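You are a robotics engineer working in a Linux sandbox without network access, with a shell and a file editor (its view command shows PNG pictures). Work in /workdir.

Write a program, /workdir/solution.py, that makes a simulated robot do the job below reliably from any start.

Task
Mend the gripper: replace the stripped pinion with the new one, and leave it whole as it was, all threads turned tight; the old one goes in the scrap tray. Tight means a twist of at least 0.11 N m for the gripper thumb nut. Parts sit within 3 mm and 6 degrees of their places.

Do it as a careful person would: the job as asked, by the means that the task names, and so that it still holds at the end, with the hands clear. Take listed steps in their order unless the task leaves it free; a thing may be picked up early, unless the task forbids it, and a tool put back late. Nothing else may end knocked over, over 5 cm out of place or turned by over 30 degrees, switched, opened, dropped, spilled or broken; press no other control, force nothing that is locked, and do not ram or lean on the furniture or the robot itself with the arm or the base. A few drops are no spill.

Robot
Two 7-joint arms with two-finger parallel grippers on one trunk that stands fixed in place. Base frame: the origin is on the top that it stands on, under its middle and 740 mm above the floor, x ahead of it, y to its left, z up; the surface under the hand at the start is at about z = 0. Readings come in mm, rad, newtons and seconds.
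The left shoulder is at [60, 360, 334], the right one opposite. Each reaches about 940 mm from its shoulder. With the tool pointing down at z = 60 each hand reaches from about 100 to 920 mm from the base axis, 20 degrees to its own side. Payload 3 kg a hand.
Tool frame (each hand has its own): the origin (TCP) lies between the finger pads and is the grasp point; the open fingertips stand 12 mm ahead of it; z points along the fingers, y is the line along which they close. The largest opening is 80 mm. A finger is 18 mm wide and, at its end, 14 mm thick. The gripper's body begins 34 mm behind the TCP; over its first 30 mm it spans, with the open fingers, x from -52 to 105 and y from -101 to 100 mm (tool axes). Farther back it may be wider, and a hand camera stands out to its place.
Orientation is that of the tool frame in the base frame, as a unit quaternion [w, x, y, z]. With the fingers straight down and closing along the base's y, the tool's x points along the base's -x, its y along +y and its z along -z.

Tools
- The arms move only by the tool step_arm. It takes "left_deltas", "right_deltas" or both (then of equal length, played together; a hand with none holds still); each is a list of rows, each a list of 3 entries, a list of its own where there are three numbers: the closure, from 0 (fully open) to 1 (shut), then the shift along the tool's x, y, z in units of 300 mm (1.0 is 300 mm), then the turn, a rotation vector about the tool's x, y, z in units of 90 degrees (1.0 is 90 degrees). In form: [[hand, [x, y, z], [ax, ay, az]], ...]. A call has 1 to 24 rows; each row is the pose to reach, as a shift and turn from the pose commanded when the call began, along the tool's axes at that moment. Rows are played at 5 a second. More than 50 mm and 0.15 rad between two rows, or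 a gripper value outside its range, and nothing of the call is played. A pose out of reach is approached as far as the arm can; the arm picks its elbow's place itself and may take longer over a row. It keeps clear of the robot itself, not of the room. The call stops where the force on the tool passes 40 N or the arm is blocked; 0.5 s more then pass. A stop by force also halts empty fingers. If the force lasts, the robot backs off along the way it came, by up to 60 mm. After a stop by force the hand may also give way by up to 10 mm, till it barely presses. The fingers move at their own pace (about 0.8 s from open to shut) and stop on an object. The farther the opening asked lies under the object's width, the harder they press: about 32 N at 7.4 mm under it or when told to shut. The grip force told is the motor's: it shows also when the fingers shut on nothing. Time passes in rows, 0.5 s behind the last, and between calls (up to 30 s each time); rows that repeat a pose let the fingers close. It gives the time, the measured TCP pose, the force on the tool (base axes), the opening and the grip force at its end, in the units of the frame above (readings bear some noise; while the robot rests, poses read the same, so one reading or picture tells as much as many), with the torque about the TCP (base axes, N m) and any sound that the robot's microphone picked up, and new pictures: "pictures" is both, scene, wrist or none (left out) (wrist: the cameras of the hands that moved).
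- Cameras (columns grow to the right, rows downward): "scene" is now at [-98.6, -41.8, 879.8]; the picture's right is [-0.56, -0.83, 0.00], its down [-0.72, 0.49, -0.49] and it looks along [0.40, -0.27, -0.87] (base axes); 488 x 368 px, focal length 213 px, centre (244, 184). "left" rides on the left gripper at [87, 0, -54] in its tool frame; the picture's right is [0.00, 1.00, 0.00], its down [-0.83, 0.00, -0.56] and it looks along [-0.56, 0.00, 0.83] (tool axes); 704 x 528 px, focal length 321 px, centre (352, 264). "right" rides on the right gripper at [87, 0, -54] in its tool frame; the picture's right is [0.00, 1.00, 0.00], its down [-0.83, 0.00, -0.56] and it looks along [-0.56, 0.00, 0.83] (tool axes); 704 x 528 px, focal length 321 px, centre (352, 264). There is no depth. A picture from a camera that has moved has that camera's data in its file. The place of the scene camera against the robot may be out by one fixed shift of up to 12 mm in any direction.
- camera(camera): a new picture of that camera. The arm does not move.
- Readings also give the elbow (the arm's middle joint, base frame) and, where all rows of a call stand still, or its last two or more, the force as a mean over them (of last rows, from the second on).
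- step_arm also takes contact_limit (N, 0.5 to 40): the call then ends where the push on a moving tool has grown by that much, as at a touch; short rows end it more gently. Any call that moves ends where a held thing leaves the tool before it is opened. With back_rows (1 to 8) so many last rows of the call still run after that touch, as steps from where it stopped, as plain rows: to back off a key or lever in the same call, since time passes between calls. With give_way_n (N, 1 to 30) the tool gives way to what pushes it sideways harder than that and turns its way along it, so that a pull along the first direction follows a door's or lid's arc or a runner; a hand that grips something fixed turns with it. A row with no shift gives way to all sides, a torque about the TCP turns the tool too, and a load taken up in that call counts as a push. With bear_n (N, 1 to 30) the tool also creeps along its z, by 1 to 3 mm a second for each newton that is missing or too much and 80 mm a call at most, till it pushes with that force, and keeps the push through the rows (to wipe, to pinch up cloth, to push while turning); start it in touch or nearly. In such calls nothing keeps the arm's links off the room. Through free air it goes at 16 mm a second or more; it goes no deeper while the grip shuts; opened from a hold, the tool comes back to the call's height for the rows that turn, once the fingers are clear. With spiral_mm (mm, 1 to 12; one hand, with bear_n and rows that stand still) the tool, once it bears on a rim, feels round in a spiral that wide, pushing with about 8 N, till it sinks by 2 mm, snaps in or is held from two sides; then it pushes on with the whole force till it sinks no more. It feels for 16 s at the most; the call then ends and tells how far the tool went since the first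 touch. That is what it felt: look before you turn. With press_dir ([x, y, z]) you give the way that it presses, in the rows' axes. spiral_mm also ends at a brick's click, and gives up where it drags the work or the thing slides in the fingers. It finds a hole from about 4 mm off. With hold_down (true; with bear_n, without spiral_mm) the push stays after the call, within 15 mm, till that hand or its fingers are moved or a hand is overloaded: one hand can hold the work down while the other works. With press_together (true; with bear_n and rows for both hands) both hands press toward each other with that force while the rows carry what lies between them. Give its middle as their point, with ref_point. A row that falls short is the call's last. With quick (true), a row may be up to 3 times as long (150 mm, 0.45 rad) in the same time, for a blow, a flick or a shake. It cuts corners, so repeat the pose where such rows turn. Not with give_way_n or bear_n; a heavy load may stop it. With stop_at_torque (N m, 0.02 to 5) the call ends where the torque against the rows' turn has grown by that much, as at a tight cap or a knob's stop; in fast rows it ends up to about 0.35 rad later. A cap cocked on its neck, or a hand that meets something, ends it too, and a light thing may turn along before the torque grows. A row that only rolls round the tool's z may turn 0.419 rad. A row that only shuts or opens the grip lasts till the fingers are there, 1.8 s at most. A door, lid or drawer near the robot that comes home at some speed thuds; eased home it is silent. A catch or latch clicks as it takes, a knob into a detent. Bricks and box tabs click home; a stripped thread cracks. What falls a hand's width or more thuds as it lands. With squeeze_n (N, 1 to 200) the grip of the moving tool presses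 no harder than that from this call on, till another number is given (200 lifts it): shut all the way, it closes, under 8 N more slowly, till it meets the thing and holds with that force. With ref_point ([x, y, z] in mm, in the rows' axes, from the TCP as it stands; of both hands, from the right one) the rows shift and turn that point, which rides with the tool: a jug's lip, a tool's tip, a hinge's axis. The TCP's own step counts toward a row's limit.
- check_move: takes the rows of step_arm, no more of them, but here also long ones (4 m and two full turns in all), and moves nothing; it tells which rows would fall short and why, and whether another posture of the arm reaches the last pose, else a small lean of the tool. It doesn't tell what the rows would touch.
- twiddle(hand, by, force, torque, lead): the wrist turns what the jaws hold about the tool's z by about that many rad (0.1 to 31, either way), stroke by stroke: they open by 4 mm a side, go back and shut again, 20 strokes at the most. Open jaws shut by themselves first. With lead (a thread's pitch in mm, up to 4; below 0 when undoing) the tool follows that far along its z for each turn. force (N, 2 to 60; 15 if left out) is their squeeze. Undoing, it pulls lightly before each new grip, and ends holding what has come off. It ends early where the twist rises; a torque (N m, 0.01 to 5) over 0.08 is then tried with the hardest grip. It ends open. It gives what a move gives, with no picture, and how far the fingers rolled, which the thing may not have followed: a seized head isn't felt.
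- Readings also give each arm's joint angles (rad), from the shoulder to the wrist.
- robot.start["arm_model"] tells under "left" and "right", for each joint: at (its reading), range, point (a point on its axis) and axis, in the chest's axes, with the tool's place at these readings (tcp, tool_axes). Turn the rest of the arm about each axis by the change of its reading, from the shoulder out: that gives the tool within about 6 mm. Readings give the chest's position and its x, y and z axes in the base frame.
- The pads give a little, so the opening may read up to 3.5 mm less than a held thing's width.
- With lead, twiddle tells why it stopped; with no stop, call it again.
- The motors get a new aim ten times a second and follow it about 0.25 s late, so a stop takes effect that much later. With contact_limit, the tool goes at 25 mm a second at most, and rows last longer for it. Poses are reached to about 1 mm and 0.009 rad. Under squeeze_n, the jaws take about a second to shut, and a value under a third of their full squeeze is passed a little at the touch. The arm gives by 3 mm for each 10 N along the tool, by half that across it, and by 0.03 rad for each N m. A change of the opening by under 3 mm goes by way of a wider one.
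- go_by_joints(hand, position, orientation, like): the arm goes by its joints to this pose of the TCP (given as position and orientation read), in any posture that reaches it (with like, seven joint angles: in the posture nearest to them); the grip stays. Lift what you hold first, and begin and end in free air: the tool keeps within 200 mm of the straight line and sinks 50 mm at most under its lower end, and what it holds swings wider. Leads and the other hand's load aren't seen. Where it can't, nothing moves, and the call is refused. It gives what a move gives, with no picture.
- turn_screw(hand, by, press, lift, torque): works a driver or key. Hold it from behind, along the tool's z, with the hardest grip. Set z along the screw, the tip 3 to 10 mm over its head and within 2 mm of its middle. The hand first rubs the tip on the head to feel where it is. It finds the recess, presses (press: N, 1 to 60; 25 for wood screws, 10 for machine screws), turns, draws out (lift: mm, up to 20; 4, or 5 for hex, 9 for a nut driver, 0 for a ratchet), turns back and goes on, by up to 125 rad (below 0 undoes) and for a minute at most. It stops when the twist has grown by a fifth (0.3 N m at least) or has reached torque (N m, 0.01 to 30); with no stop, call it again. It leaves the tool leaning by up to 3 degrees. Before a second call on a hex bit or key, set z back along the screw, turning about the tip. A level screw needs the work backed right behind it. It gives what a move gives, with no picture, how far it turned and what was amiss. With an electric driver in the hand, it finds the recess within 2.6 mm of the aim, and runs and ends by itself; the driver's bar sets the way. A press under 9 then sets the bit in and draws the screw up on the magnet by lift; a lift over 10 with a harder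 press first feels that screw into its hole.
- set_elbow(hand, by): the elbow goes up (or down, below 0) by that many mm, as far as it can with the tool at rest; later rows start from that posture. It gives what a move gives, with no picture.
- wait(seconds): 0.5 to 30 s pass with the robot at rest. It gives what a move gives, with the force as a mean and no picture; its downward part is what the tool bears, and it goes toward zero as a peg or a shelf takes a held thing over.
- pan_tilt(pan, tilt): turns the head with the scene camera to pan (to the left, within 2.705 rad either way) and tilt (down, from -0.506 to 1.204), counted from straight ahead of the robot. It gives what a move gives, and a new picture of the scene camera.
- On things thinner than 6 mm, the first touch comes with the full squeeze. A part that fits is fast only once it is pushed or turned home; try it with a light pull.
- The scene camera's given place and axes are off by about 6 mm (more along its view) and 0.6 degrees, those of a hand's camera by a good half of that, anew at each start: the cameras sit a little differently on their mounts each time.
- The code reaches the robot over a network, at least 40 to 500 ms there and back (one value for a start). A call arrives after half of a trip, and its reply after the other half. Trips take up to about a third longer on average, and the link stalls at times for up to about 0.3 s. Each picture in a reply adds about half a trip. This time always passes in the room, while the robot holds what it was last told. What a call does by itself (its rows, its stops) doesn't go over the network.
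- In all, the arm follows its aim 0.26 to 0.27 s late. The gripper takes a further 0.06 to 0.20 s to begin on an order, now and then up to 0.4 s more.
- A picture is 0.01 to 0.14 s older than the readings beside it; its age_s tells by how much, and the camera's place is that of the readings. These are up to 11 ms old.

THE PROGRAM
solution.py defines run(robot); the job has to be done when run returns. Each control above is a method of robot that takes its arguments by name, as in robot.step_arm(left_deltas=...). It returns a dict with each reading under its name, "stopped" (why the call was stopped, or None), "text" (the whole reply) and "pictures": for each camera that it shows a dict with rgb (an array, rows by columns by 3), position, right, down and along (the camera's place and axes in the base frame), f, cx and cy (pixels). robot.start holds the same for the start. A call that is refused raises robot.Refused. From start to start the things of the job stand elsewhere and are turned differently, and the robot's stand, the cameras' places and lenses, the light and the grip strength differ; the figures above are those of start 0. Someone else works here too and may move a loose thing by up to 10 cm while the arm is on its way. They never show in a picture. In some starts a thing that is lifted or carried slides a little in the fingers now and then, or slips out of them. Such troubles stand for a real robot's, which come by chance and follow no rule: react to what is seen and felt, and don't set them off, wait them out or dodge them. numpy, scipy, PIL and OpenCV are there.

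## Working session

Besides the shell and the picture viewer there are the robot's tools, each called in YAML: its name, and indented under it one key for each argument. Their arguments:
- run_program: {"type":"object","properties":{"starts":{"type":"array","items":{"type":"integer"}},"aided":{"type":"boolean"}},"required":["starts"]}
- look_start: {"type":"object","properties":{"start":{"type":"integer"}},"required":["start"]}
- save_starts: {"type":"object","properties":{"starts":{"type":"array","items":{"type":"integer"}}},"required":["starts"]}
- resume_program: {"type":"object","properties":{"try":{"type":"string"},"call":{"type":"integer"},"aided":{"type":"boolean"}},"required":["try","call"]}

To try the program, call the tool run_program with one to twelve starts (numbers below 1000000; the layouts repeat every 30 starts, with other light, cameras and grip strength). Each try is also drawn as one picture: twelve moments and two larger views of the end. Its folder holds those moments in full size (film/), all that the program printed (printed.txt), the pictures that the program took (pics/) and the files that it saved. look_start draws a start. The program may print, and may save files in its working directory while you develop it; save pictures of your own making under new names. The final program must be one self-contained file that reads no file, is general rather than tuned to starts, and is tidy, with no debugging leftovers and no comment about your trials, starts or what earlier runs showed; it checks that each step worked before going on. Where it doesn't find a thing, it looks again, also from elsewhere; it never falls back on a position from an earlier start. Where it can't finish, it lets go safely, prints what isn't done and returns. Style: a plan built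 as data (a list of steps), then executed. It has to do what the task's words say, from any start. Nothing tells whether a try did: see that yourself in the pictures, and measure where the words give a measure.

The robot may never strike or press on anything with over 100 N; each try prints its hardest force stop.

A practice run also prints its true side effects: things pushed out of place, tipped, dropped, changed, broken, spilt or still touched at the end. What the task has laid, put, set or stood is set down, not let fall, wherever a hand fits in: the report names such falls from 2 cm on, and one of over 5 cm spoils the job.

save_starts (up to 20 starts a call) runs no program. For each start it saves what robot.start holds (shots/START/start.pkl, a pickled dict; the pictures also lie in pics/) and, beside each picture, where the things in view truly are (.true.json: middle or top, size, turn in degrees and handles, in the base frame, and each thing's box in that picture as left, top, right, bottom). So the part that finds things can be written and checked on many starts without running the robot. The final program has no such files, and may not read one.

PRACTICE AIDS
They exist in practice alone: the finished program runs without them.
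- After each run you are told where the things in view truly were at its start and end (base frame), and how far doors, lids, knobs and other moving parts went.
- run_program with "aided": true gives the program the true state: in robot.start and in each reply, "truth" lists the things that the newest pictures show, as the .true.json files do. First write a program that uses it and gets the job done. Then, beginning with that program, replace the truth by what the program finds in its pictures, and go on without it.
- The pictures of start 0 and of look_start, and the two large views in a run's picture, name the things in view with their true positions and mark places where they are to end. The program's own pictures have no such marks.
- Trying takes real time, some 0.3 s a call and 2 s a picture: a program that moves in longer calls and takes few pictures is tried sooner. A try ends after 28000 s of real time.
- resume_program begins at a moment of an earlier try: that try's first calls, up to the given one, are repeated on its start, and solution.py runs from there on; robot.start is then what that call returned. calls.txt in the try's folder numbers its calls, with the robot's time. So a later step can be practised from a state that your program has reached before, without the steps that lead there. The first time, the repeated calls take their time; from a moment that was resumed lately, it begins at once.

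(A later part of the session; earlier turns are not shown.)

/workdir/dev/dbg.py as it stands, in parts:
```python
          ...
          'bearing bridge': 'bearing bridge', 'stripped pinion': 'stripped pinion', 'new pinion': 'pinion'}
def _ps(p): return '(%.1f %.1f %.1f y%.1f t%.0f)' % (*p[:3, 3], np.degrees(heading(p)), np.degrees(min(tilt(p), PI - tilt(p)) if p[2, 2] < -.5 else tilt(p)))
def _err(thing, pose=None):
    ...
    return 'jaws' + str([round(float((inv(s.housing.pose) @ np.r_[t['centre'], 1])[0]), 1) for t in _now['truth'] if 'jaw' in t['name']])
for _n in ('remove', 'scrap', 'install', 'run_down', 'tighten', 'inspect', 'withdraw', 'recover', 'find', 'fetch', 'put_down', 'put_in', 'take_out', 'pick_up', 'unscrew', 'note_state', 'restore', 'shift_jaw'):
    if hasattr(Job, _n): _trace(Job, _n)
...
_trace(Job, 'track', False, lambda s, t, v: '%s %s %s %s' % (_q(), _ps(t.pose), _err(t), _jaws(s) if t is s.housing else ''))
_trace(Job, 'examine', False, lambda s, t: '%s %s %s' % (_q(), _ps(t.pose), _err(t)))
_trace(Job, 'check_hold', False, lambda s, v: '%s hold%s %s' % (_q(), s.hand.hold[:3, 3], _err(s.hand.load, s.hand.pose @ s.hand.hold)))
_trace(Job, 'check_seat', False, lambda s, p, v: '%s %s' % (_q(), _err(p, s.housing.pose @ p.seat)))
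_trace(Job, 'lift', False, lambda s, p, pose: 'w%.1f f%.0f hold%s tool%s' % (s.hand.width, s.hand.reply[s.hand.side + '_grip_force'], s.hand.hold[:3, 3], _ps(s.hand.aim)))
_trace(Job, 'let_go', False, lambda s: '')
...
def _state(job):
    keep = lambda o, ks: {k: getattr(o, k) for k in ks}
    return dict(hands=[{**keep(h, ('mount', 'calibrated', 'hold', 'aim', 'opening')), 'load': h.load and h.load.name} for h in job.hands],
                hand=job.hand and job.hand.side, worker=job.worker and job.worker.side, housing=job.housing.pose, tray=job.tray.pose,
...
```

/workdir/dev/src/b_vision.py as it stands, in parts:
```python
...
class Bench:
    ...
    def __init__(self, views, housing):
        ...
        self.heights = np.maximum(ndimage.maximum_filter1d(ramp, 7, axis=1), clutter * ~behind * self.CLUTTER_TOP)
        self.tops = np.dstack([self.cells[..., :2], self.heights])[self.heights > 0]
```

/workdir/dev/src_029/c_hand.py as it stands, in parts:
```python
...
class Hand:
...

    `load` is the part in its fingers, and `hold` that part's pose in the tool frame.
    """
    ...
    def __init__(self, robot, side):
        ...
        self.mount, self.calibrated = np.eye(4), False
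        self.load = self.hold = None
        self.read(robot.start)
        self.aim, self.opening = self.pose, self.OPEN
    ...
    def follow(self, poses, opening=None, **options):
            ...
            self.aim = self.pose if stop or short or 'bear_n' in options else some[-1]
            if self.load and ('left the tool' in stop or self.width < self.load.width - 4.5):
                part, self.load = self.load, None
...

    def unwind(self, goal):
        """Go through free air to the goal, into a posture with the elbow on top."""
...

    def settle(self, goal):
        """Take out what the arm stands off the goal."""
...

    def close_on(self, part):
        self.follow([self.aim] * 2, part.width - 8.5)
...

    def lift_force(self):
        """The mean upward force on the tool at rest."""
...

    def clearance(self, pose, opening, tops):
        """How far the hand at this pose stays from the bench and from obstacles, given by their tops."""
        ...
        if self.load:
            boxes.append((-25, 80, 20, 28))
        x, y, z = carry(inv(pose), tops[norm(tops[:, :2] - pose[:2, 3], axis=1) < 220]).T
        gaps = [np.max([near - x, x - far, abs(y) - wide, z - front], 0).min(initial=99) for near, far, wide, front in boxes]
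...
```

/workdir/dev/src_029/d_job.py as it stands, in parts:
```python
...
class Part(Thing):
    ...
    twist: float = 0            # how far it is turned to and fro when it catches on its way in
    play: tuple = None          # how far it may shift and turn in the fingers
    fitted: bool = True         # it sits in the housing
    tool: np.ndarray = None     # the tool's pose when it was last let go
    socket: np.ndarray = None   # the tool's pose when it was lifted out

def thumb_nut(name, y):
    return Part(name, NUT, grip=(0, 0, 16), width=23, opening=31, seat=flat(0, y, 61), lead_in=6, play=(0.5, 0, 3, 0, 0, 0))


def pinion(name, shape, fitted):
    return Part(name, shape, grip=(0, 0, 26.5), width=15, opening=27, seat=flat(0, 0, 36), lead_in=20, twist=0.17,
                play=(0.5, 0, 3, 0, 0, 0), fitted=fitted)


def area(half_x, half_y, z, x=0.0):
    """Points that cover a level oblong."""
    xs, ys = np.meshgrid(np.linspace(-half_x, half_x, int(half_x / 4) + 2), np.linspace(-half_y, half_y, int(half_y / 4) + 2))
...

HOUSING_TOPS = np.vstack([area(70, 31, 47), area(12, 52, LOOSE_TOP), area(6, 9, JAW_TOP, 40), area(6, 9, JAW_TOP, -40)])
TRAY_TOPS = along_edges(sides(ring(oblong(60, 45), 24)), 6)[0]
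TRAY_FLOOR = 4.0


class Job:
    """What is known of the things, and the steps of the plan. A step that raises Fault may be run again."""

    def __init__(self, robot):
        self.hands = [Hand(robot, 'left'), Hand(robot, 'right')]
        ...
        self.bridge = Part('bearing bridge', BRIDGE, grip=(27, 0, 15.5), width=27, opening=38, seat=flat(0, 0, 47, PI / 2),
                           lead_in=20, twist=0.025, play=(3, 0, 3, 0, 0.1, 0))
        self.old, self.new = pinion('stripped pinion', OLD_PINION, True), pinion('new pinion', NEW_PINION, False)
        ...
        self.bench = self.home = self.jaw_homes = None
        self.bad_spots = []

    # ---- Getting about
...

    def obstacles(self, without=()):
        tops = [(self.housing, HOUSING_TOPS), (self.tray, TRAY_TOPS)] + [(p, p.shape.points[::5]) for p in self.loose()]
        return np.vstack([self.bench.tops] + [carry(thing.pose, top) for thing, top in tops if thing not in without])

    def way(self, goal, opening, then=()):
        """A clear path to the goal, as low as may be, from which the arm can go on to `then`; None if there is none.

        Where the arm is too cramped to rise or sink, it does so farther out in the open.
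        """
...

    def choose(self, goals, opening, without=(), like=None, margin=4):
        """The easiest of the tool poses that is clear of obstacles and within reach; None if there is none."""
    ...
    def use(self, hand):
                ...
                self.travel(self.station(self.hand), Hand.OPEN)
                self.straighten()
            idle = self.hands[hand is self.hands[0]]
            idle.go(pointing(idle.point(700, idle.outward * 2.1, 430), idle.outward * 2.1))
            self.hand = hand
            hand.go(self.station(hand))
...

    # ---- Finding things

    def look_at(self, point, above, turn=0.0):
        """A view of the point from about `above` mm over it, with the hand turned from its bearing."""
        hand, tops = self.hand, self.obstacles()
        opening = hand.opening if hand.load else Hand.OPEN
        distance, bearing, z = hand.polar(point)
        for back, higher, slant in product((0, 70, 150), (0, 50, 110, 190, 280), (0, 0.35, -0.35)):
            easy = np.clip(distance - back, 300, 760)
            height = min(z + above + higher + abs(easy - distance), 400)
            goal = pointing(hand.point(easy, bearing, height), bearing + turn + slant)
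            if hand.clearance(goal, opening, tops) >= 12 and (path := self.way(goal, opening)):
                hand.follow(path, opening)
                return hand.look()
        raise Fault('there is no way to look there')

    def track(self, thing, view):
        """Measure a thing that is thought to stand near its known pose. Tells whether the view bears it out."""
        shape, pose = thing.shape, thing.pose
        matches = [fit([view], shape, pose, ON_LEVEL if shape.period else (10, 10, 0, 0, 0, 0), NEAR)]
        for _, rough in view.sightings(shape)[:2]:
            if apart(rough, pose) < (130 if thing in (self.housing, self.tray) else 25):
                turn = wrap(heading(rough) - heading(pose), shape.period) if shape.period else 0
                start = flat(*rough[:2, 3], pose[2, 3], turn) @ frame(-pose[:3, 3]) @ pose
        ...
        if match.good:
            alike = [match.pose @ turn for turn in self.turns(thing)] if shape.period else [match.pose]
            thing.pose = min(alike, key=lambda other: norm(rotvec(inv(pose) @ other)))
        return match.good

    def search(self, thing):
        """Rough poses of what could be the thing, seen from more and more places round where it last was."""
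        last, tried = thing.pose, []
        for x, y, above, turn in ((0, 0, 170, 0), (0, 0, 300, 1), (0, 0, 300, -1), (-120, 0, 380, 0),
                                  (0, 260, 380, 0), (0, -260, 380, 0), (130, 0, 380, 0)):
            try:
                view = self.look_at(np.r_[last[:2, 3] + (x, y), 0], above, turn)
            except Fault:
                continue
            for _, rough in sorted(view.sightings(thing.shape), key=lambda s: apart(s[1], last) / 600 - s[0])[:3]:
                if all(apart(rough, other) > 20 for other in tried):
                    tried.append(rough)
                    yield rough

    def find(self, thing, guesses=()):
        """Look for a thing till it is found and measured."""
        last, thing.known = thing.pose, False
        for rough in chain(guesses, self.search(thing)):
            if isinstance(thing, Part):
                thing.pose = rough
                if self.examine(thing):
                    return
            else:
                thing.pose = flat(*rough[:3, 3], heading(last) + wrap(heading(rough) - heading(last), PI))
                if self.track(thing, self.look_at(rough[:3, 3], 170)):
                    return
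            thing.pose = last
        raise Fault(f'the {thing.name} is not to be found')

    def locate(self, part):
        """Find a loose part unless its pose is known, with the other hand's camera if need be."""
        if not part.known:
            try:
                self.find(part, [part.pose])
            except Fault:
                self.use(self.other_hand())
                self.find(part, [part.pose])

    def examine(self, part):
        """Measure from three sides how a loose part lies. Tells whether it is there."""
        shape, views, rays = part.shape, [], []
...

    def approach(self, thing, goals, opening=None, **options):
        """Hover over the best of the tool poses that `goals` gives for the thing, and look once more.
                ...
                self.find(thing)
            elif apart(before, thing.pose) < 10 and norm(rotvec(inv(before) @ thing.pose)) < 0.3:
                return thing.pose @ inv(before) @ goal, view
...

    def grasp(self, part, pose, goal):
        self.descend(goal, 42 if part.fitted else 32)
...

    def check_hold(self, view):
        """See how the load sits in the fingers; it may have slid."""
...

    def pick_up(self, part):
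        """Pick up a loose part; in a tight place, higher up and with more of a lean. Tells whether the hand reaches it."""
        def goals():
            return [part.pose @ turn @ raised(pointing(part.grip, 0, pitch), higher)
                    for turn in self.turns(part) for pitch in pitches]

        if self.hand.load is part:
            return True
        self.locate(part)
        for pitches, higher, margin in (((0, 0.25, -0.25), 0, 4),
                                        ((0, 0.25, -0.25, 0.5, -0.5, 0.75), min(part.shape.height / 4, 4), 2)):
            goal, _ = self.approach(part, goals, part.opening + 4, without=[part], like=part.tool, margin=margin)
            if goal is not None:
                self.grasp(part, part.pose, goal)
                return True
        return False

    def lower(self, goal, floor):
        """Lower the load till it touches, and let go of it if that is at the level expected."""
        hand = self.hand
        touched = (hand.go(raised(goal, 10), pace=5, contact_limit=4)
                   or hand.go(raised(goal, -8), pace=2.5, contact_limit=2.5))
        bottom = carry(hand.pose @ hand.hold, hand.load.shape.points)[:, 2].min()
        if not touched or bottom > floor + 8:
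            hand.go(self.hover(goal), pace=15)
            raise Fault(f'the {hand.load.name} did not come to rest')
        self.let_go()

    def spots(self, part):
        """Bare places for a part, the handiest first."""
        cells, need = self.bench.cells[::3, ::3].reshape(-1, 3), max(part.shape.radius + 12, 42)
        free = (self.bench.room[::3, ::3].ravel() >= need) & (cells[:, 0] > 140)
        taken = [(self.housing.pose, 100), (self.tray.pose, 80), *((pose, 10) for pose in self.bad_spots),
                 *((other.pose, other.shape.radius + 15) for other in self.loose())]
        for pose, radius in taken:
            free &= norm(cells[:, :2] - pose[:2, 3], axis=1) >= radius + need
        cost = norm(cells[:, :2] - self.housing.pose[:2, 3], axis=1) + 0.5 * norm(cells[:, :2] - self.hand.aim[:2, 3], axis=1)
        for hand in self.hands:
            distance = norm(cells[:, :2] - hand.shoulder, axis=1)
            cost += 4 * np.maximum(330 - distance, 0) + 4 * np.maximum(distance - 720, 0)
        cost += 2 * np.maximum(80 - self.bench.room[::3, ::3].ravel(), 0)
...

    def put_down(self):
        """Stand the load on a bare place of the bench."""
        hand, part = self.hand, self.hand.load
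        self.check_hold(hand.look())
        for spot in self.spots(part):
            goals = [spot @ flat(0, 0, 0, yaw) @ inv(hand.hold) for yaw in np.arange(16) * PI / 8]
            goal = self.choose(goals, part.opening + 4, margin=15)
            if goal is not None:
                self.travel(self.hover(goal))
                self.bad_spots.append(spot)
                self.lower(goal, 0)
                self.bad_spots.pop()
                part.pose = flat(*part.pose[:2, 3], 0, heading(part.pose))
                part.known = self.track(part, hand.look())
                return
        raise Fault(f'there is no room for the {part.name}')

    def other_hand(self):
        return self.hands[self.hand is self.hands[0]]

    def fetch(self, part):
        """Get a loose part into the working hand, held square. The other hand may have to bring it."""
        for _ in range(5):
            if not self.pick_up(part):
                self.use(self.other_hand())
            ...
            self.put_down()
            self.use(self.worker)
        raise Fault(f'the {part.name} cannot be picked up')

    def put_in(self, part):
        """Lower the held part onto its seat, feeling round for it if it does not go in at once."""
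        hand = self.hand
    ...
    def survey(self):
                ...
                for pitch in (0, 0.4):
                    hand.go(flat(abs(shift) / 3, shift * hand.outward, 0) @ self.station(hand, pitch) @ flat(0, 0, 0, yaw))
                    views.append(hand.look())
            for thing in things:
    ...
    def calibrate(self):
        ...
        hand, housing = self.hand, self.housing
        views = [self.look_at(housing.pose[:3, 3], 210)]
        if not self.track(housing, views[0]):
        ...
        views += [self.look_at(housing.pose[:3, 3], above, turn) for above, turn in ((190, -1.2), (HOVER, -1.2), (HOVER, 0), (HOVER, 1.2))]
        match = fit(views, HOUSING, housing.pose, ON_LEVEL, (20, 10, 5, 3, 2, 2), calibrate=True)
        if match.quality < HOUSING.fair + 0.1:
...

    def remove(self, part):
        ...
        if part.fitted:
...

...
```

View /tmp/m1.png

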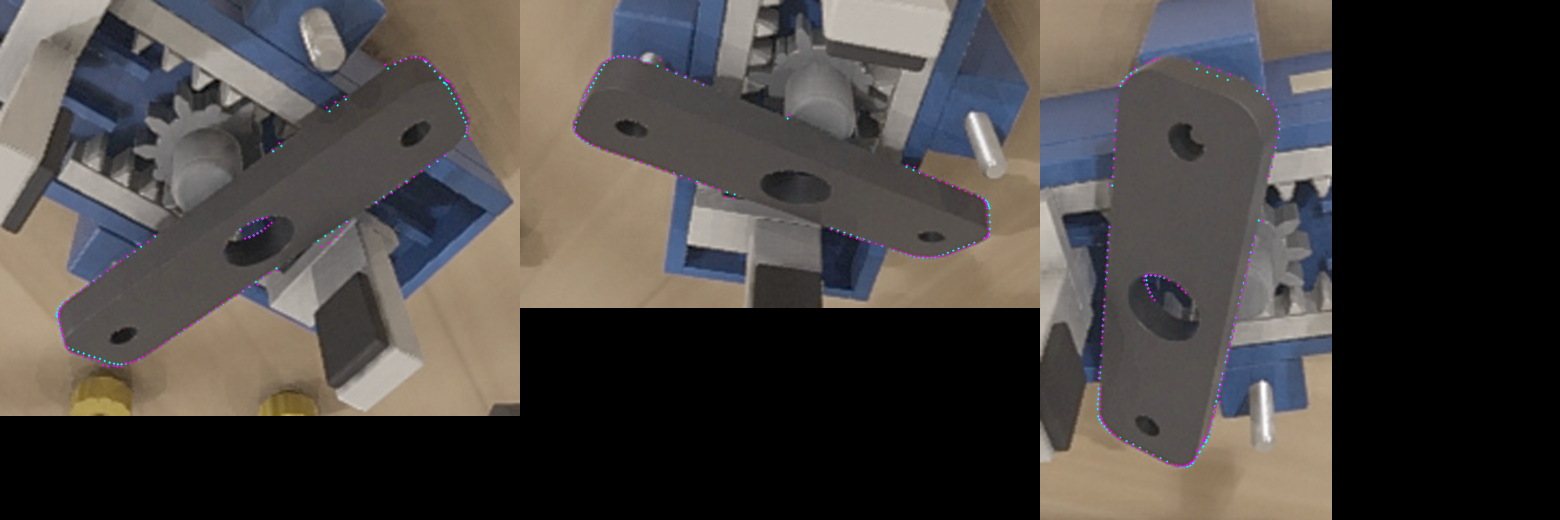

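```bash
cd /workdir/dev; cat > e31.py <<'E'
from ed import *
# ---- hand
sub(C,"""        self.load = self.hold = None
""","""        self.rest = pointing((510, 360 * self.outward, 380), 0)
        self.load = self.hold = self.held = None
""")
sub(C,"`load` is the part in its fingers, and `hold` that part's pose in the tool frame.","`load` is the part in its fingers, `hold` that part's pose in the tool frame and `held` its width there.")
sub(C,"self.width < self.load.width - 4.5","self.width < self.held - 4.5")
cut(C,"    def unwind(self, goal):","    def settle(",'''    def unwind(self):
        """Go through free air to the place of rest, into a posture with the elbow on top."""
        self.read(self.robot.go_by_joints(hand=self.side, position=self.rest[:3, 3].tolist(), orientation=[0, 0, 1, 0],
                                          like=[0, -0.25, 0, 2.3, 0, 1.1, 0]))
        self.aim = self.pose if self.reply['stopped'] else self.rest

''')
cut(C,"    def close_on(self, part):","    def lift_force(",'''    def close_on(self, part, width=None):
        width, opening = width or part.width, self.opening
        self.follow([self.aim] * 2, width - 8.5)
        if abs(self.width - width) > 3:
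            self.go(opening=opening)
            raise Fault(f'the fingers did not close on the {part.name}')
        self.held = width

''')
sub(C,"""            boxes.append((-25, 80, 20, 28))
""","""            x, y, z = carry(self.hold, self.load.shape.points).T
            boxes.append((x.min() - 3, x.max() + 3, abs(y).max() + 3, z.max() + 3))
""")
sub(C,"""    def clearance(self, pose""",'''    def standing(self, spot, yaw, pitch):
        """The tool's pose at which its load, or else a fingertip, comes down on the spot."""
        tool = pointing((0, 0, 0), yaw, pitch)
        lowest = carry(tool, np.vstack([carry(self.hold, self.load.shape.points), [(-10, 0, 14), (10, 0, 14)]]))[:, 2].min()
        x, y, _ = carry(tool @ self.hold, self.load.shape.middle)
        return frame(spot[:3, 3] - (x, y, lowest)) @ tool

    def clearance(self, pose''')
# ---- job
sub(D,"""    play: tuple = None          # how far it may shift and turn in the fingers
""","""    play: tuple = None          # how far it may shift and turn in the fingers
    sections: list = None       # (width, largest slant, middles) of where it can be held if it lies awkwardly
""")
cut(D,"def thumb_nut(name, y):","def area(",'''def thumb_nut(name, y):
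    return Part(name, NUT, grip=(0, 0, 16), width=23, opening=31, seat=flat(0, y, 61), lead_in=6,
                play=(0.5, 0, 3, 0, 0, 0), sections=[(23, PI, [(0, 0, 10.5)])])


def pinion(name, shape, fitted):
    return Part(name, shape, grip=(0, 0, 26.5), width=15, opening=27, seat=flat(0, 0, 36), lead_in=20, twist=0.17,
                play=(0.5, 0, 3, 0, 0, 0), sections=[(15, 0.55, [(0, 0, 17)]), (32.5, PI, [(0, 0, 5.2)])], fitted=fitted)


''')
cut(D,"HOUSING_TOPS =","class Job:",'''TRAY_FLOOR = 4.0
HOUSING_TOPS = np.vstack([area(70, 31, 47), area(12, 50, 47), *(area(5, 9, JAW_TOP, x) for x in (-40.5, 40.5)),
                          *(ring(circle(3)[::4] + (0, y), 67) for y in (-40, 40))])
TRAY_TOPS = np.vstack([along_edges(sides(ring(oblong(60, 45), 24)), 6)[0], area(55, 40, TRAY_FLOOR)])


''')
sub(D,"lead_in=20, twist=0.025, play=(3, 0, 3, 0, 0.1, 0))","""lead_in=20, twist=0.025, play=(3, 0, 3, 0, 0.1, 0),
                           sections=[(27, 0.8, [(x, 0, 4) for x in range(-39, 40, 13)])])""")
sub(D,"        self.bad_spots = []\n","        self.bad_spots, self.bad_grips = [], []\n")
cut(D,"    def obstacles(self","    def way(",'''    def obstacles(self, without=()):
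        """The tops of what stands on the bench. Fitted parts count as a piece of the housing."""
        fitted = [carry(part.seat, part.shape.points[::5]) for part in self.parts if part.fitted]
        tops = [(self.housing, np.vstack([HOUSING_TOPS, *fitted])), (self.tray, TRAY_TOPS),
                *((part, part.shape.points[::5]) for part in self.loose())]
        return np.vstack([self.bench.tops] + [carry(thing.pose, top) for thing, top in tops if thing not in without])

''')
cut(D,"    def choose(self","    # ---- Finding things",'''    def choose(self, goals, opening, without=(), like=None, margin=4, cost=lambda goal: 0):
        """The easiest of the tool poses that is clear of obstacles and within reach; None if there is none."""
        hand, tops = self.hand, self.obstacles(without)
        like = hand.yaw(hand.aim if like is None else like)
        options, failed = [], []
        for goal in goals:
            lean = tilt(goal @ pointing((0, 0, 0), 0))
            twist = abs(hand.yaw(goal) - hand.easy_yaw(goal[:3, 3]))
            stretch = hand.polar(drawn_back(goal, 170)[:3, 3])[0]
            if lean < 0.8 and twist < 2.65 and 230 < stretch < 795 and (room := hand.clearance(goal, opening, tops)) >= margin:
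                options.append((8 * abs(hand.yaw(goal) - like) + 10 * max(twist - 1.8, 0) + 80 * lean + cost(goal)
                                + 0.6 * max(290 - stretch, stretch - 760, 0) - min(room, 22), goal))
        for _, goal in sorted(options, key=lambda option: option[0]):
            if len(failed) < 24 and not any(alike(goal, other, 30, 0.2) for other in failed):
                if self.way(self.hover(goal), opening, then=[raised(goal, -8)]):
                    return goal
                failed.append(goal)
        return None

    def retreat(self):
        """Bring the hand high over the bench, and let the arm unwind there."""
        hand = self.hand
        for goal in (hand.rest, *(raised(hand.aim, max(height - hand.aim[2, 3], 0)) for height in (350, 280, 220))):
            if path := self.way(goal, hand.opening):
                hand.follow(path)
                hand.unwind()
                return
        raise Fault('the arm finds no way up')

    def use(self, hand):
        """Make this the hand that works, with the other one swung out of its way."""
        if hand is not self.hand:
            if self.hand is not None:
                if self.hand.load:
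                    self.put_down()
                self.retreat()
            idle = self.hands[hand is self.hands[0]]
            idle.go(pointing(idle.point(700, idle.outward * 2.1, 430), idle.outward * 2.1))
            self.hand = hand
            hand.go(hand.rest)
        if abs(hand.joints[2]) > 1.3:
            self.retreat()
        if not hand.calibrated:
            self.calibrate()

''')
cut(D,"        distance, bearing, z = hand.polar(point)\n","    def track(",'''        distance, bearing, z = hand.polar(point)
        for back, widest in ((0, PI), (70, 1.1), (150, 0.9)):
            x, y, _ = hand.point(np.clip(distance - back, 300, 760), np.clip(bearing, -widest, widest), 0)
            height = z + above + norm(point[:2] - (x, y))
            goals = (pointing((x, y, min(height + higher, 400)), bearing + turn + slant)
                     for higher, slant in product((0, 50, 110, 190, 280), (0, 0.35, -0.35)))
            for goal in islice((goal for goal in goals if hand.clearance(goal, opening, tops) >= 12), 3):
                if path := self.way(goal, opening):
                    hand.follow(path, opening)
                    return hand.look()
        return None

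    def views_of(self, point, stands):
        """What views of the point can be had from the stands, given by height and turn."""
        return list(filter(None, (self.look_at(point, *stand) for stand in stands)))

''')
sub(D,'''"""A view of the point from about `above` mm over it, with the hand turned from its bearing."""''','''"""A view from about `above` mm over the point, with the hand turned from its bearing; None if out of reach."""''')
sub(D,"""        shape, pose = thing.shape, thing.pose
        matches =""","""        if view is None:
            return False
        shape, pose = thing.shape, thing.pose
        matches =""")
sub(D,"""            alike = [match.pose @ turn for turn in self.turns(thing)] if shape.period else [match.pose]
            thing.pose = min(alike, key""","""            equals = [match.pose @ turn for turn in self.turns(thing)] if shape.period else [match.pose]
            thing.pose = min(equals, key""")
cut(D,"    def search(self, thing):","    def approach(self",'''    def search(self, thing):
        """Rough poses of what could be the thing, seen from more and more places round where it last was."""
        last, tried = thing.pose, []
        for x, y, above, turn in ((0, 0, 170, 0), (0, 0, 300, 1), (0, 0, 300, -1), (-120, 0, 380, 0),
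                                  (0, 260, 380, 0), (0, -260, 380, 0), (130, 0, 380, 0)):
            view = self.look_at(np.r_[last[:2, 3] + (x, y), 0], above, turn)
            seen = [s for s in view.sightings(thing.shape) if apart(s[1], last) < 450 and self.bench.holds(s[1])] if view else []
            for _, rough in sorted(seen, key=lambda s: apart(s[1], last) / 600 - s[0])[:2]:
                if all(apart(rough, other) > 40 for other in tried):
                    tried.append(rough)
                    yield rough

    def find(self, thing):
        """Look for a thing till it is found and measured."""
        last, thing.known = thing.pose, False
        if isinstance(thing, Part):
            if any(self.examine(thing, rough[:3, 3]) for rough in chain([last], self.search(thing))):
                return
        else:
            for rough in self.search(thing):
                thing.pose = flat(*rough[:3, 3], heading(last) + wrap(heading(rough) - heading(last), PI))
                if self.track(thing, self.look_at(rough[:3, 3], 170)):
                    return
                thing.pose = last
        raise Fault(f'the {thing.name} is not to be found')

    def locate(self, part):
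        """Find a loose part unless its pose is known, with the other hand's camera if need be."""
        if not (part.known or part.fitted):
            try:
                self.find(part)
            except Fault:
                self.use(self.other_hand())
                self.find(part)

    def examine(self, part, point):
        """Look from several sides for a loose part near the point, and measure how it lies. Tells whether it is there."""
        shape, views, point = part.shape, [], point * (1, 1, 0)
        taken = [carry(self.housing.pose @ other.seat if other.fitted else other.pose, shape.middle)
                 for other in self.parts if other.shape is shape and other is not part]
        for turns in ((0, 1.1, -1.1), (-2.3 * self.hand.outward,)):
            views += self.views_of(point, [(100, turn) for turn in turns])
            if len(views) > 1 and (match := recognise(views, shape, point, taken)):
                break
        else:
            return False
        pose = match.pose
        if apart(pose, frame(point)) > 50:
            return self.examine(part, pose[:3, 3])
        if tilt(pose) < 0.1 and abs(pose[2, 3]) < 2.5:
            pose = fit(views, shape, flat(*pose[:2, 3], 0, heading(pose)), ON_LEVEL).pose
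        offset = inv(self.housing.pose @ part.seat) @ pose
        part.fitted = (norm(offset[:2, 3]) < 2.5 and offset[2, 3] < 2.5 and tilt(offset) < 0.1
                       and (part is not self.bridge or abs(wrap(heading(offset), PI)) < 0.06))
        part.pose, part.known = pose, True
        return True

''')
sub(D,"elif apart(before, thing.pose) < 10 and norm(rotvec(inv(before) @ thing.pose)) < 0.3:","elif alike(before, thing.pose, 10, 0.3):")
cut(D,"    def grasp(self","    def check_hold(",'''    def grasp(self, part, pose, goal, width=None):
        self.descend(goal, 42 if part.fitted else 32)
        self.hand.close_on(part, width)
        self.lift(part, pose)

    def lift(self, part, pose):
        """Raise the part that the fingers have closed on; off the housing, with a feel for whether it catches."""
        hand = self.hand
        hand.load, hand.hold = part, inv(hand.pose) @ pose
        hand.hold[1, 3] = 0
        if part is self.bridge:
            hand.hold[:3, :3] = flat(0, 0, 0, -wrap(heading(hand.hold), PI))[:3, :3] @ hand.hold[:3, :3]
        start = hand.aim
        if apart(start, self.housing.pose) < 100:
            if hand.go(raised(start, part.lead_in + 4), pace=4, contact_limit=2.5):
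                hand.go(start, pace=3, contact_limit=5)
                self.let_go()
                raise Fault(f'the {part.name} does not come out')
        if part.fitted:
            part.fitted, part.socket = False, start
        hand.go(raised(start, max(self.hover(start)[2, 3], hand.aim[2, 3]) - start[2, 3]), pace=15)

    def rise(self):
        self.hand.go(self.hover(self.hand.aim), pace=20)

    def let_go(self):
        hand = self.hand
        part, hand.load = hand.load, None
        part.pose, part.tool = hand.pose @ hand.hold, hand.aim
        hand.follow([hand.aim] * 2, max(part.opening, hand.held + 8))
        self.rise()

''')
cut(D,"    def pick_up(self","    def spots(",'''    def pick_up(self, part):
        """Pick up a loose part, by its usual grip if it stands free and upright. Tells whether the hand reaches it."""
        def usual():
            return [part.pose @ turn @ pointing(part.grip, 0, pitch)
                    for turn in self.turns(part) for pitch in (0, 0.25, -0.25) if tilt(part.pose) < 0.1]

        def awkward():
            rolls = (0, 0.25, -0.25) if part is self.bridge else (0,)
            tools = [part.pose @ turn @ pointing((0, 0, 0), 0, pitch) @ frame(turn=(roll, 0, 0)) for turn in self.turns(part)
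                     for pitch in np.arange(-21, 21) * 0.15 for roll in rolls if abs(pitch) <= slant]
            goals = [drawn_back(frame(part.pose[:3, :3] @ middle) @ tool, depth)
                     for tool in tools if tool[2, 2] < -0.69 for middle in middles for depth in (9, 11.5, 13.5)]
            return [goal for goal in goals if not any(alike(goal, bad, 8, 0.3) for bad in self.bad_grips)]

        def insecurity(goal):
            depth = norm(carry(part.pose, middles) - goal[:3, 3], axis=1).min()
            return 5 * depth + 130 * tilt(inv(part.pose) @ goal @ pointing((0, 0, 0), 0))

        self.locate(part)
        width = part.width
        goal, _ = self.approach(part, usual, part.opening + 4, without=[part], like=part.tool)
        for section in part.sections:
            if goal is None:
                width, slant, middles = section
                goal, _ = self.approach(part, awkward, width + 9, without=[part], margin=1.5, cost=insecurity)
        if goal is not None:
            self.bad_grips.append(goal)
            part.known = False
            self.grasp(part, part.pose, goal, width)
            self.bad_grips.clear()
        return goal is not None

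    def held_square(self):
        """Tells whether the load is held by its usual grip."""
        hand = self.hand
        return any(alike(inv(hand.hold), turn @ pointing(hand.load.grip, 0), 3, 0.05) for turn in self.turns(hand.load))

    def lower(self, goal):
        """Lower the load till it touches, and let go of it if that is at about the level expected."""
        hand = self.hand
        touched = (hand.go(raised(goal, 10), pace=5, contact_limit=4)
                   or hand.go(raised(goal, -12), pace=2.5, contact_limit=2.5))
        if not touched or hand.pose[2, 3] > goal[2, 3] + (8 if self.held_square() else 16):
            hand.go(self.hover(goal), pace=15)
            raise Fault(f'the {hand.load.name} did not come to rest')
        self.let_go()

''')
cut(D,"    def put_down(self):","    def other_hand(",'''    def put_down(self):
        """Stand the load on a bare place of the bench, as nearly upright as the hand can lean."""
        hand, part = self.hand, self.hand.load
        self.check_hold(hand.look())
        upright = np.arctan2(hand.hold[0, 2], -hand.hold[2, 2])
        pitches = dict.fromkeys(np.clip(upright, -0.45 * share, 0.75 * share) for share in (1, 0.7, 0))
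        for pitch, spot in product(pitches, self.spots(part)):
            goal = self.choose([hand.standing(spot, yaw, pitch) for yaw in np.arange(16) * PI / 8], hand.held + 12, margin=15)
            if goal is not None:
                self.travel(self.hover(goal))
                self.bad_spots.append(spot)
                self.lower(goal)
                self.bad_spots.pop()
                part.known = False
                if tilt(part.pose) < 0.06:
                    part.pose = flat(*part.pose[:2, 3], 0, heading(part.pose))
                    part.known = self.track(part, hand.look())
                return
        raise Fault(f'there is no room for the {part.name}')

''')
cut(D,"        for _ in range(5):\n            if not self.pick_up(part):","        raise Fault(f'the {part.name} cannot be picked up')",'''        for _ in range(6):
            if not self.pick_up(part):
                self.use(self.other_hand())
            elif self.held_square() and tilt(part.pose) < 0.01 and self.hand is self.worker:
                return
            else:
                self.put_down()
                self.use(self.worker)
''')
sub(D,"""                    hand.go(flat(abs(shift) / 3, shift * hand.outward, 0) @ self.station(hand, pitch) @ flat(0, 0, 0, yaw))
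""","""                    place = (300 + abs(shift) / 3, (240 + shift) * hand.outward, 400)
                    hand.go(pointing(place, 0, pitch) @ flat(0, 0, 0, yaw))
""")
cut(D,"        views = [self.look_at(housing.pose[:3, 3], 210)]","        match = fit(views, HOUSING",'''        if not self.track(housing, self.look_at(housing.pose[:3, 3], 210)):
            self.find(housing)
        views = [hand.look(), *self.views_of(housing.pose[:3, 3], ((190, -1.2), (HOVER, -1.2), (HOVER, 0), (HOVER, 1.2)))]
''')
sub(D,"if match.quality < HOUSING.fair + 0.1:","if len(views) < 3 or match.quality < HOUSING.fair + 0.1:")
cut(D,"    def remove(self, part):","    def in_tray(",'''    def remove(self, part):
        """Take a nut or the bridge off the housing and lay it on the bench."""
        self.locate(part)
        self.use(self.worker)
        if part.fitted:
            (self.unscrew if part in self.nuts else self.take_out)(part)
            self.put_down()
            self.locate(part)
        if tilt(part.pose) > 0.01 or apart(part.pose, self.housing.pose) < 120:
            self.fetch(part)
            self.put_down()

''')
cut(D,"            return [self.tray.pose @ flat(x, y, TRAY_FLOOR","            goal, _ = self.approach(self.tray",'''            return [self.hand.standing(self.tray.pose @ flat(x, 0, TRAY_FLOOR), heading(self.tray.pose) + yaw, pitch)
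                    for x in (0, 18, -18) for yaw in np.arange(12) * PI / 6 for pitch in (0, 0.25, -0.25)]

        if not (part.fitted or part.known) and apart(part.pose, self.tray.pose) < 150 and self.in_tray(part):
            return
        for _ in range(3):
            self.locate(part)
            if part.fitted:
                self.use(self.worker)
                self.take_out(part)
            elif not self.pick_up(part):
                self.use(self.other_hand())
                continue
''')
sub(D,"self.lower(goal, TRAY_FLOOR)","self.lower(goal)")
sub(D,"""        self.use(self.worker)
        if not part.fitted:
            self.fetch(part)""","""        self.use(self.worker)
        if not part.fitted:
            self.locate(part)
        if not part.fitted:
            self.fetch(part)""")
cut(D,"    def withdraw(self):","    def recover(",'')
sub(D,"""        self.straighten()
        if hand.load:
            self.put_down()
""","""        if hand.load and abs(hand.joints[2]) < 1.3:
            self.put_down()
        self.retreat()
        if hand.load:
            self.put_down()
""")
sub(D,"('take the hands away', job.withdraw)]","('take the hands away', job.retreat)]")
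sub(D,"            attempt(robot, *plan[-1])\n","")
sub(B,"""        self.tops = np.dstack([self.cells[..., :2], self.heights])[self.heights > 0]
""","""        self.tops = np.dstack([self.cells[..., :2], self.heights])[self.heights > 0]

    @staticmethod
    def holds(pose):
        return 60 < pose[0, 3] < 750 and abs(pose[1, 3]) < 720
""")
E
./run.sh e31.py; grep -n "straighten\|station\|withdraw" src/*.py; sed -n '/def install/,/def run_down/p' src/d_job.py
```

```text
    def install(self, part):
        """Put a loose part on its seat in the housing."""
        self.use(self.worker)
        if not part.fitted:
            self.locate(part)
        if not part.fitted:
            self.fetch(part)
            self.put_in(part)
        if part not in self.nuts and not any(view.share(part.shape, self.housing.pose @ part.seat) > 0.4
                                             for view in self.housing_views()):
            part.fitted = part.known = False
            raise Fault(f'the {part.name} is not on its seat')

    def run_down(self, nut):
```

```bash
cd /workdir/dev; cat > e32.py <<'E'
from ed import *
sub(D,"""        self.use(self.worker)
        if not part.fitted:
            self.locate(part)
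        if not part.fitted:""","""        self.locate(part)
        self.use(self.worker)
        if not part.fitted:""")
sub(D,"if not (part.known or part.fitted):\n            try:","if not (part.known or part.fitted or part is self.hand.load):\n            try:")
sub(D,"""        pose = match.pose
        if apart(pose, frame(point)) > 50:
            return self.examine(part, pose[:3, 3])
""","""        pose = match.pose
        if apart(pose, frame(point)) > 50:
            return self.examine(part, pose[:3, 3])
        if apart(pose, self.housing.pose) < 130:
            any(self.track(self.housing, view) for view in views)
""")
cut(D,"        for _ in range(4):\n            before = thing.pose","        raise Fault(f'the {thing.name} does not stay",'''        confirmed = False
        for _ in range(4):
            before = thing.pose
            goal = self.choose(goals(), opening or self.hand.opening, **options)
            if goal is None:
                return None, None
            self.travel(self.hover(goal), opening)
            view = self.hand.look()
            if not (self.track(thing, view) or confirmed):
                self.find(thing)
                confirmed = apart(before, thing.pose) < 3
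            elif alike(before, thing.pose, 10, 0.3):
                return thing.pose @ inv(before) @ goal, view
''')
cut(D,"        def usual():","        def insecurity(",'''        def untried(goals):
            return [goal for goal in goals if not any(alike(goal, bad, 8, 0.3) for bad in self.bad_grips)]

        def usual():
            return untried(part.pose @ turn @ pointing(part.grip, 0, pitch)
                           for turn in self.turns(part) for pitch in (0, 0.25, -0.25) if tilt(part.pose) < 0.1)

        def awkward():
            rolls = (0, 0.25, -0.25) if part is self.bridge else (0,)
            tools = [part.pose @ turn @ pointing((0, 0, 0), 0, pitch) @ frame(turn=(roll, 0, 0)) for turn in self.turns(part)
                     for pitch in np.arange(-21, 21) * 0.15 for roll in rolls if abs(pitch) <= slant]
            return untried(drawn_back(frame(part.pose[:3, :3] @ middle) @ tool, depth)
                           for tool in tools if tool[2, 2] < -0.69 for middle in middles for depth in (9, 11.5, 13.5))

''')
sub(D,"""        self.locate(part)
        width = part.width
""","""        if part is self.hand.load:
            return True
        self.locate(part)
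        width = part.width
""")
p='/workdir/dev/dbg.py'
sub(p,"'inspect', 'withdraw', 'recover'","'inspect', 'retreat', 'recover'")
sub(p,"_trace(Job, 'examine', False, lambda s, t: '%s %s %s' % (_q(), _ps(t.pose), _err(t)))",
"""def _rel(s, thing):
    ts = [t for t in _now['truth'] if t['name'] == _NAMES[thing.name]]
    if not ts: return ''
    t = min(ts, key=lambda t: norm(thing.pose[:2, 3] - t['centre'][:2]))
    return 'rel%s' % carry(inv(s.housing.pose), t['centre']).round()
_trace(Job, 'examine', False, lambda s, t, p: '%s %s %s %s %s' % (_q(), _ps(t.pose), _err(t), _rel(s, t), 'FITTED' * bool(t.fitted)))""")
sub(p,"def _ps(p): return '(%.1f %.1f %.1f y%.1f t%.0f)' % (*p[:3, 3], np.degrees(heading(p)), np.degrees(min(tilt(p), PI - tilt(p)) if p[2, 2] < -.5 else tilt(p)))",
"def _ps(p): return '(%.1f %.1f %.1f y%.1f t%.0f)' % (*p[:3, 3], np.degrees(heading(p)), np.degrees(tilt(p)))")
sub(p,"'w%.1f f%.0f hold%s tool%s' % (s.hand.width, s.hand.reply[s.hand.side + '_grip_force'], s.hand.hold[:3, 3], _ps(s.hand.aim))","'w%.1f hold%s inhand%.0f lean%.0f' % (s.hand.width, s.hand.hold[:3, 3], 180 - np.degrees(tilt(s.hand.hold)), 180 - np.degrees(tilt(s.hand.aim)))")
sub(p,"('mount', 'calibrated', 'hold', 'aim', 'opening')","('mount', 'calibrated', 'hold', 'held', 'aim', 'opening')")
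E
./run.sh e32.py
cat > drop.py <<'E'

# ======== practice of recovery: the fingers are opened over the housing
_WHICH = None
def _regain(job, part):
    job.locate(part); job.use(job.worker)
    if part.fitted: (job.unscrew if part in job.nuts else job.take_out)(part)
    else: job.fetch(part)
def _fumble(job, part, rng):
    hand = job.hand
    if not hand.load: return
    def upright(turn):
        seat = job.housing.pose @ part.seat @ turn
        tool = pointing((0, 0, 0), heading(seat @ inv(hand.hold)))
        return frame(seat[:3, 3] - carry(tool, hand.hold[:3, 3])) @ tool
    goal, view = job.approach_housing(lambda: job.between_jaws(part, map(upright, job.turns(part))), like=part.socket)
    kind = rng.choice(['over', 'low', 'aside', 'aside'])
    if kind == 'over': pose = frame((*rng.normal(0, 1.5, 2), 0)) @ job.hover(goal)
    elif kind == 'low': pose = frame((*rng.normal(0, 1.0, 2), part.lead_in + 5 + rng.uniform(0, 15))) @ goal
    else: pose = frame((*rng.normal(0, 18, 2), 0)) @ job.hover(goal) @ flat(0, 0, 0, rng.normal(0, .3))
    hand.go(pose)
    P('FUMBLE', part.name, kind, carry(inv(job.housing.pose), (hand.pose @ hand.hold)[:3, 3]))
    hand.load = None; hand.follow([hand.aim] * 2, part.width + 10)
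    part.pose, part.known = flat(*hand.pose[:2, 3], 0), False
    job.recover()
_plan0 = _make_plan
def _make_plan(job):
    plan = _plan0(job); rng = np.random.default_rng(int(abs(job.hands[0].pose[:3, 3].sum() + job.hands[1].pose[0, 3]) * 10) + _SEED)
    which = _WHICH or rng.choice(['nut', 'bridge', 'pinion'])
    def loop(part, n): return [s for k in range(n) for s in ((f'regain {part.name} {k}', _regain, job, part), (f'fumble {part.name} {k}', _fumble, job, part, rng))]
    if which == 'nut': return plan[:2] + loop(job.nuts[0], 4) + plan[2:3]
    if which == 'bridge': return plan[:4] + loop(job.bridge, 4) + plan[4:5]
    return plan[:5] + loop(job.old, 1) + plan[5:7] + loop(job.new, 3) + plan[7:8]
_SEED = 0
E
cat > dr.sh <<'E'
#!/bin/bash
# dr.sh NNN [start]: the recovery lines of a batch
for d in /workdir/runs/$1_start${2:-*}; do echo "== ${d##*/}"; awk '/FUMBLE/{on=1} on' $d/out.txt | grep -E "FUMBLE|examine|lift |FAULT|END|Traceback|Error|left the tool|passed its" | sed -E 's/  +/ /g; s/^ ?[0-9.]+ //; s/(first|second) thumb //g; s/bearing //g; s/examine ([a-z ]+) \[[^]]*\]/ex/; s/lift [a-z ]+ \([^)]*\) -> None/lift/' | cut -c1-${W:-130}; done
E
chmod +x dr.sh; ./b.sh dbg.py drop.py; python3 -m pyflakes ../solution.py 2>/dev/null | head
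```

```text
1687 solution.py
```

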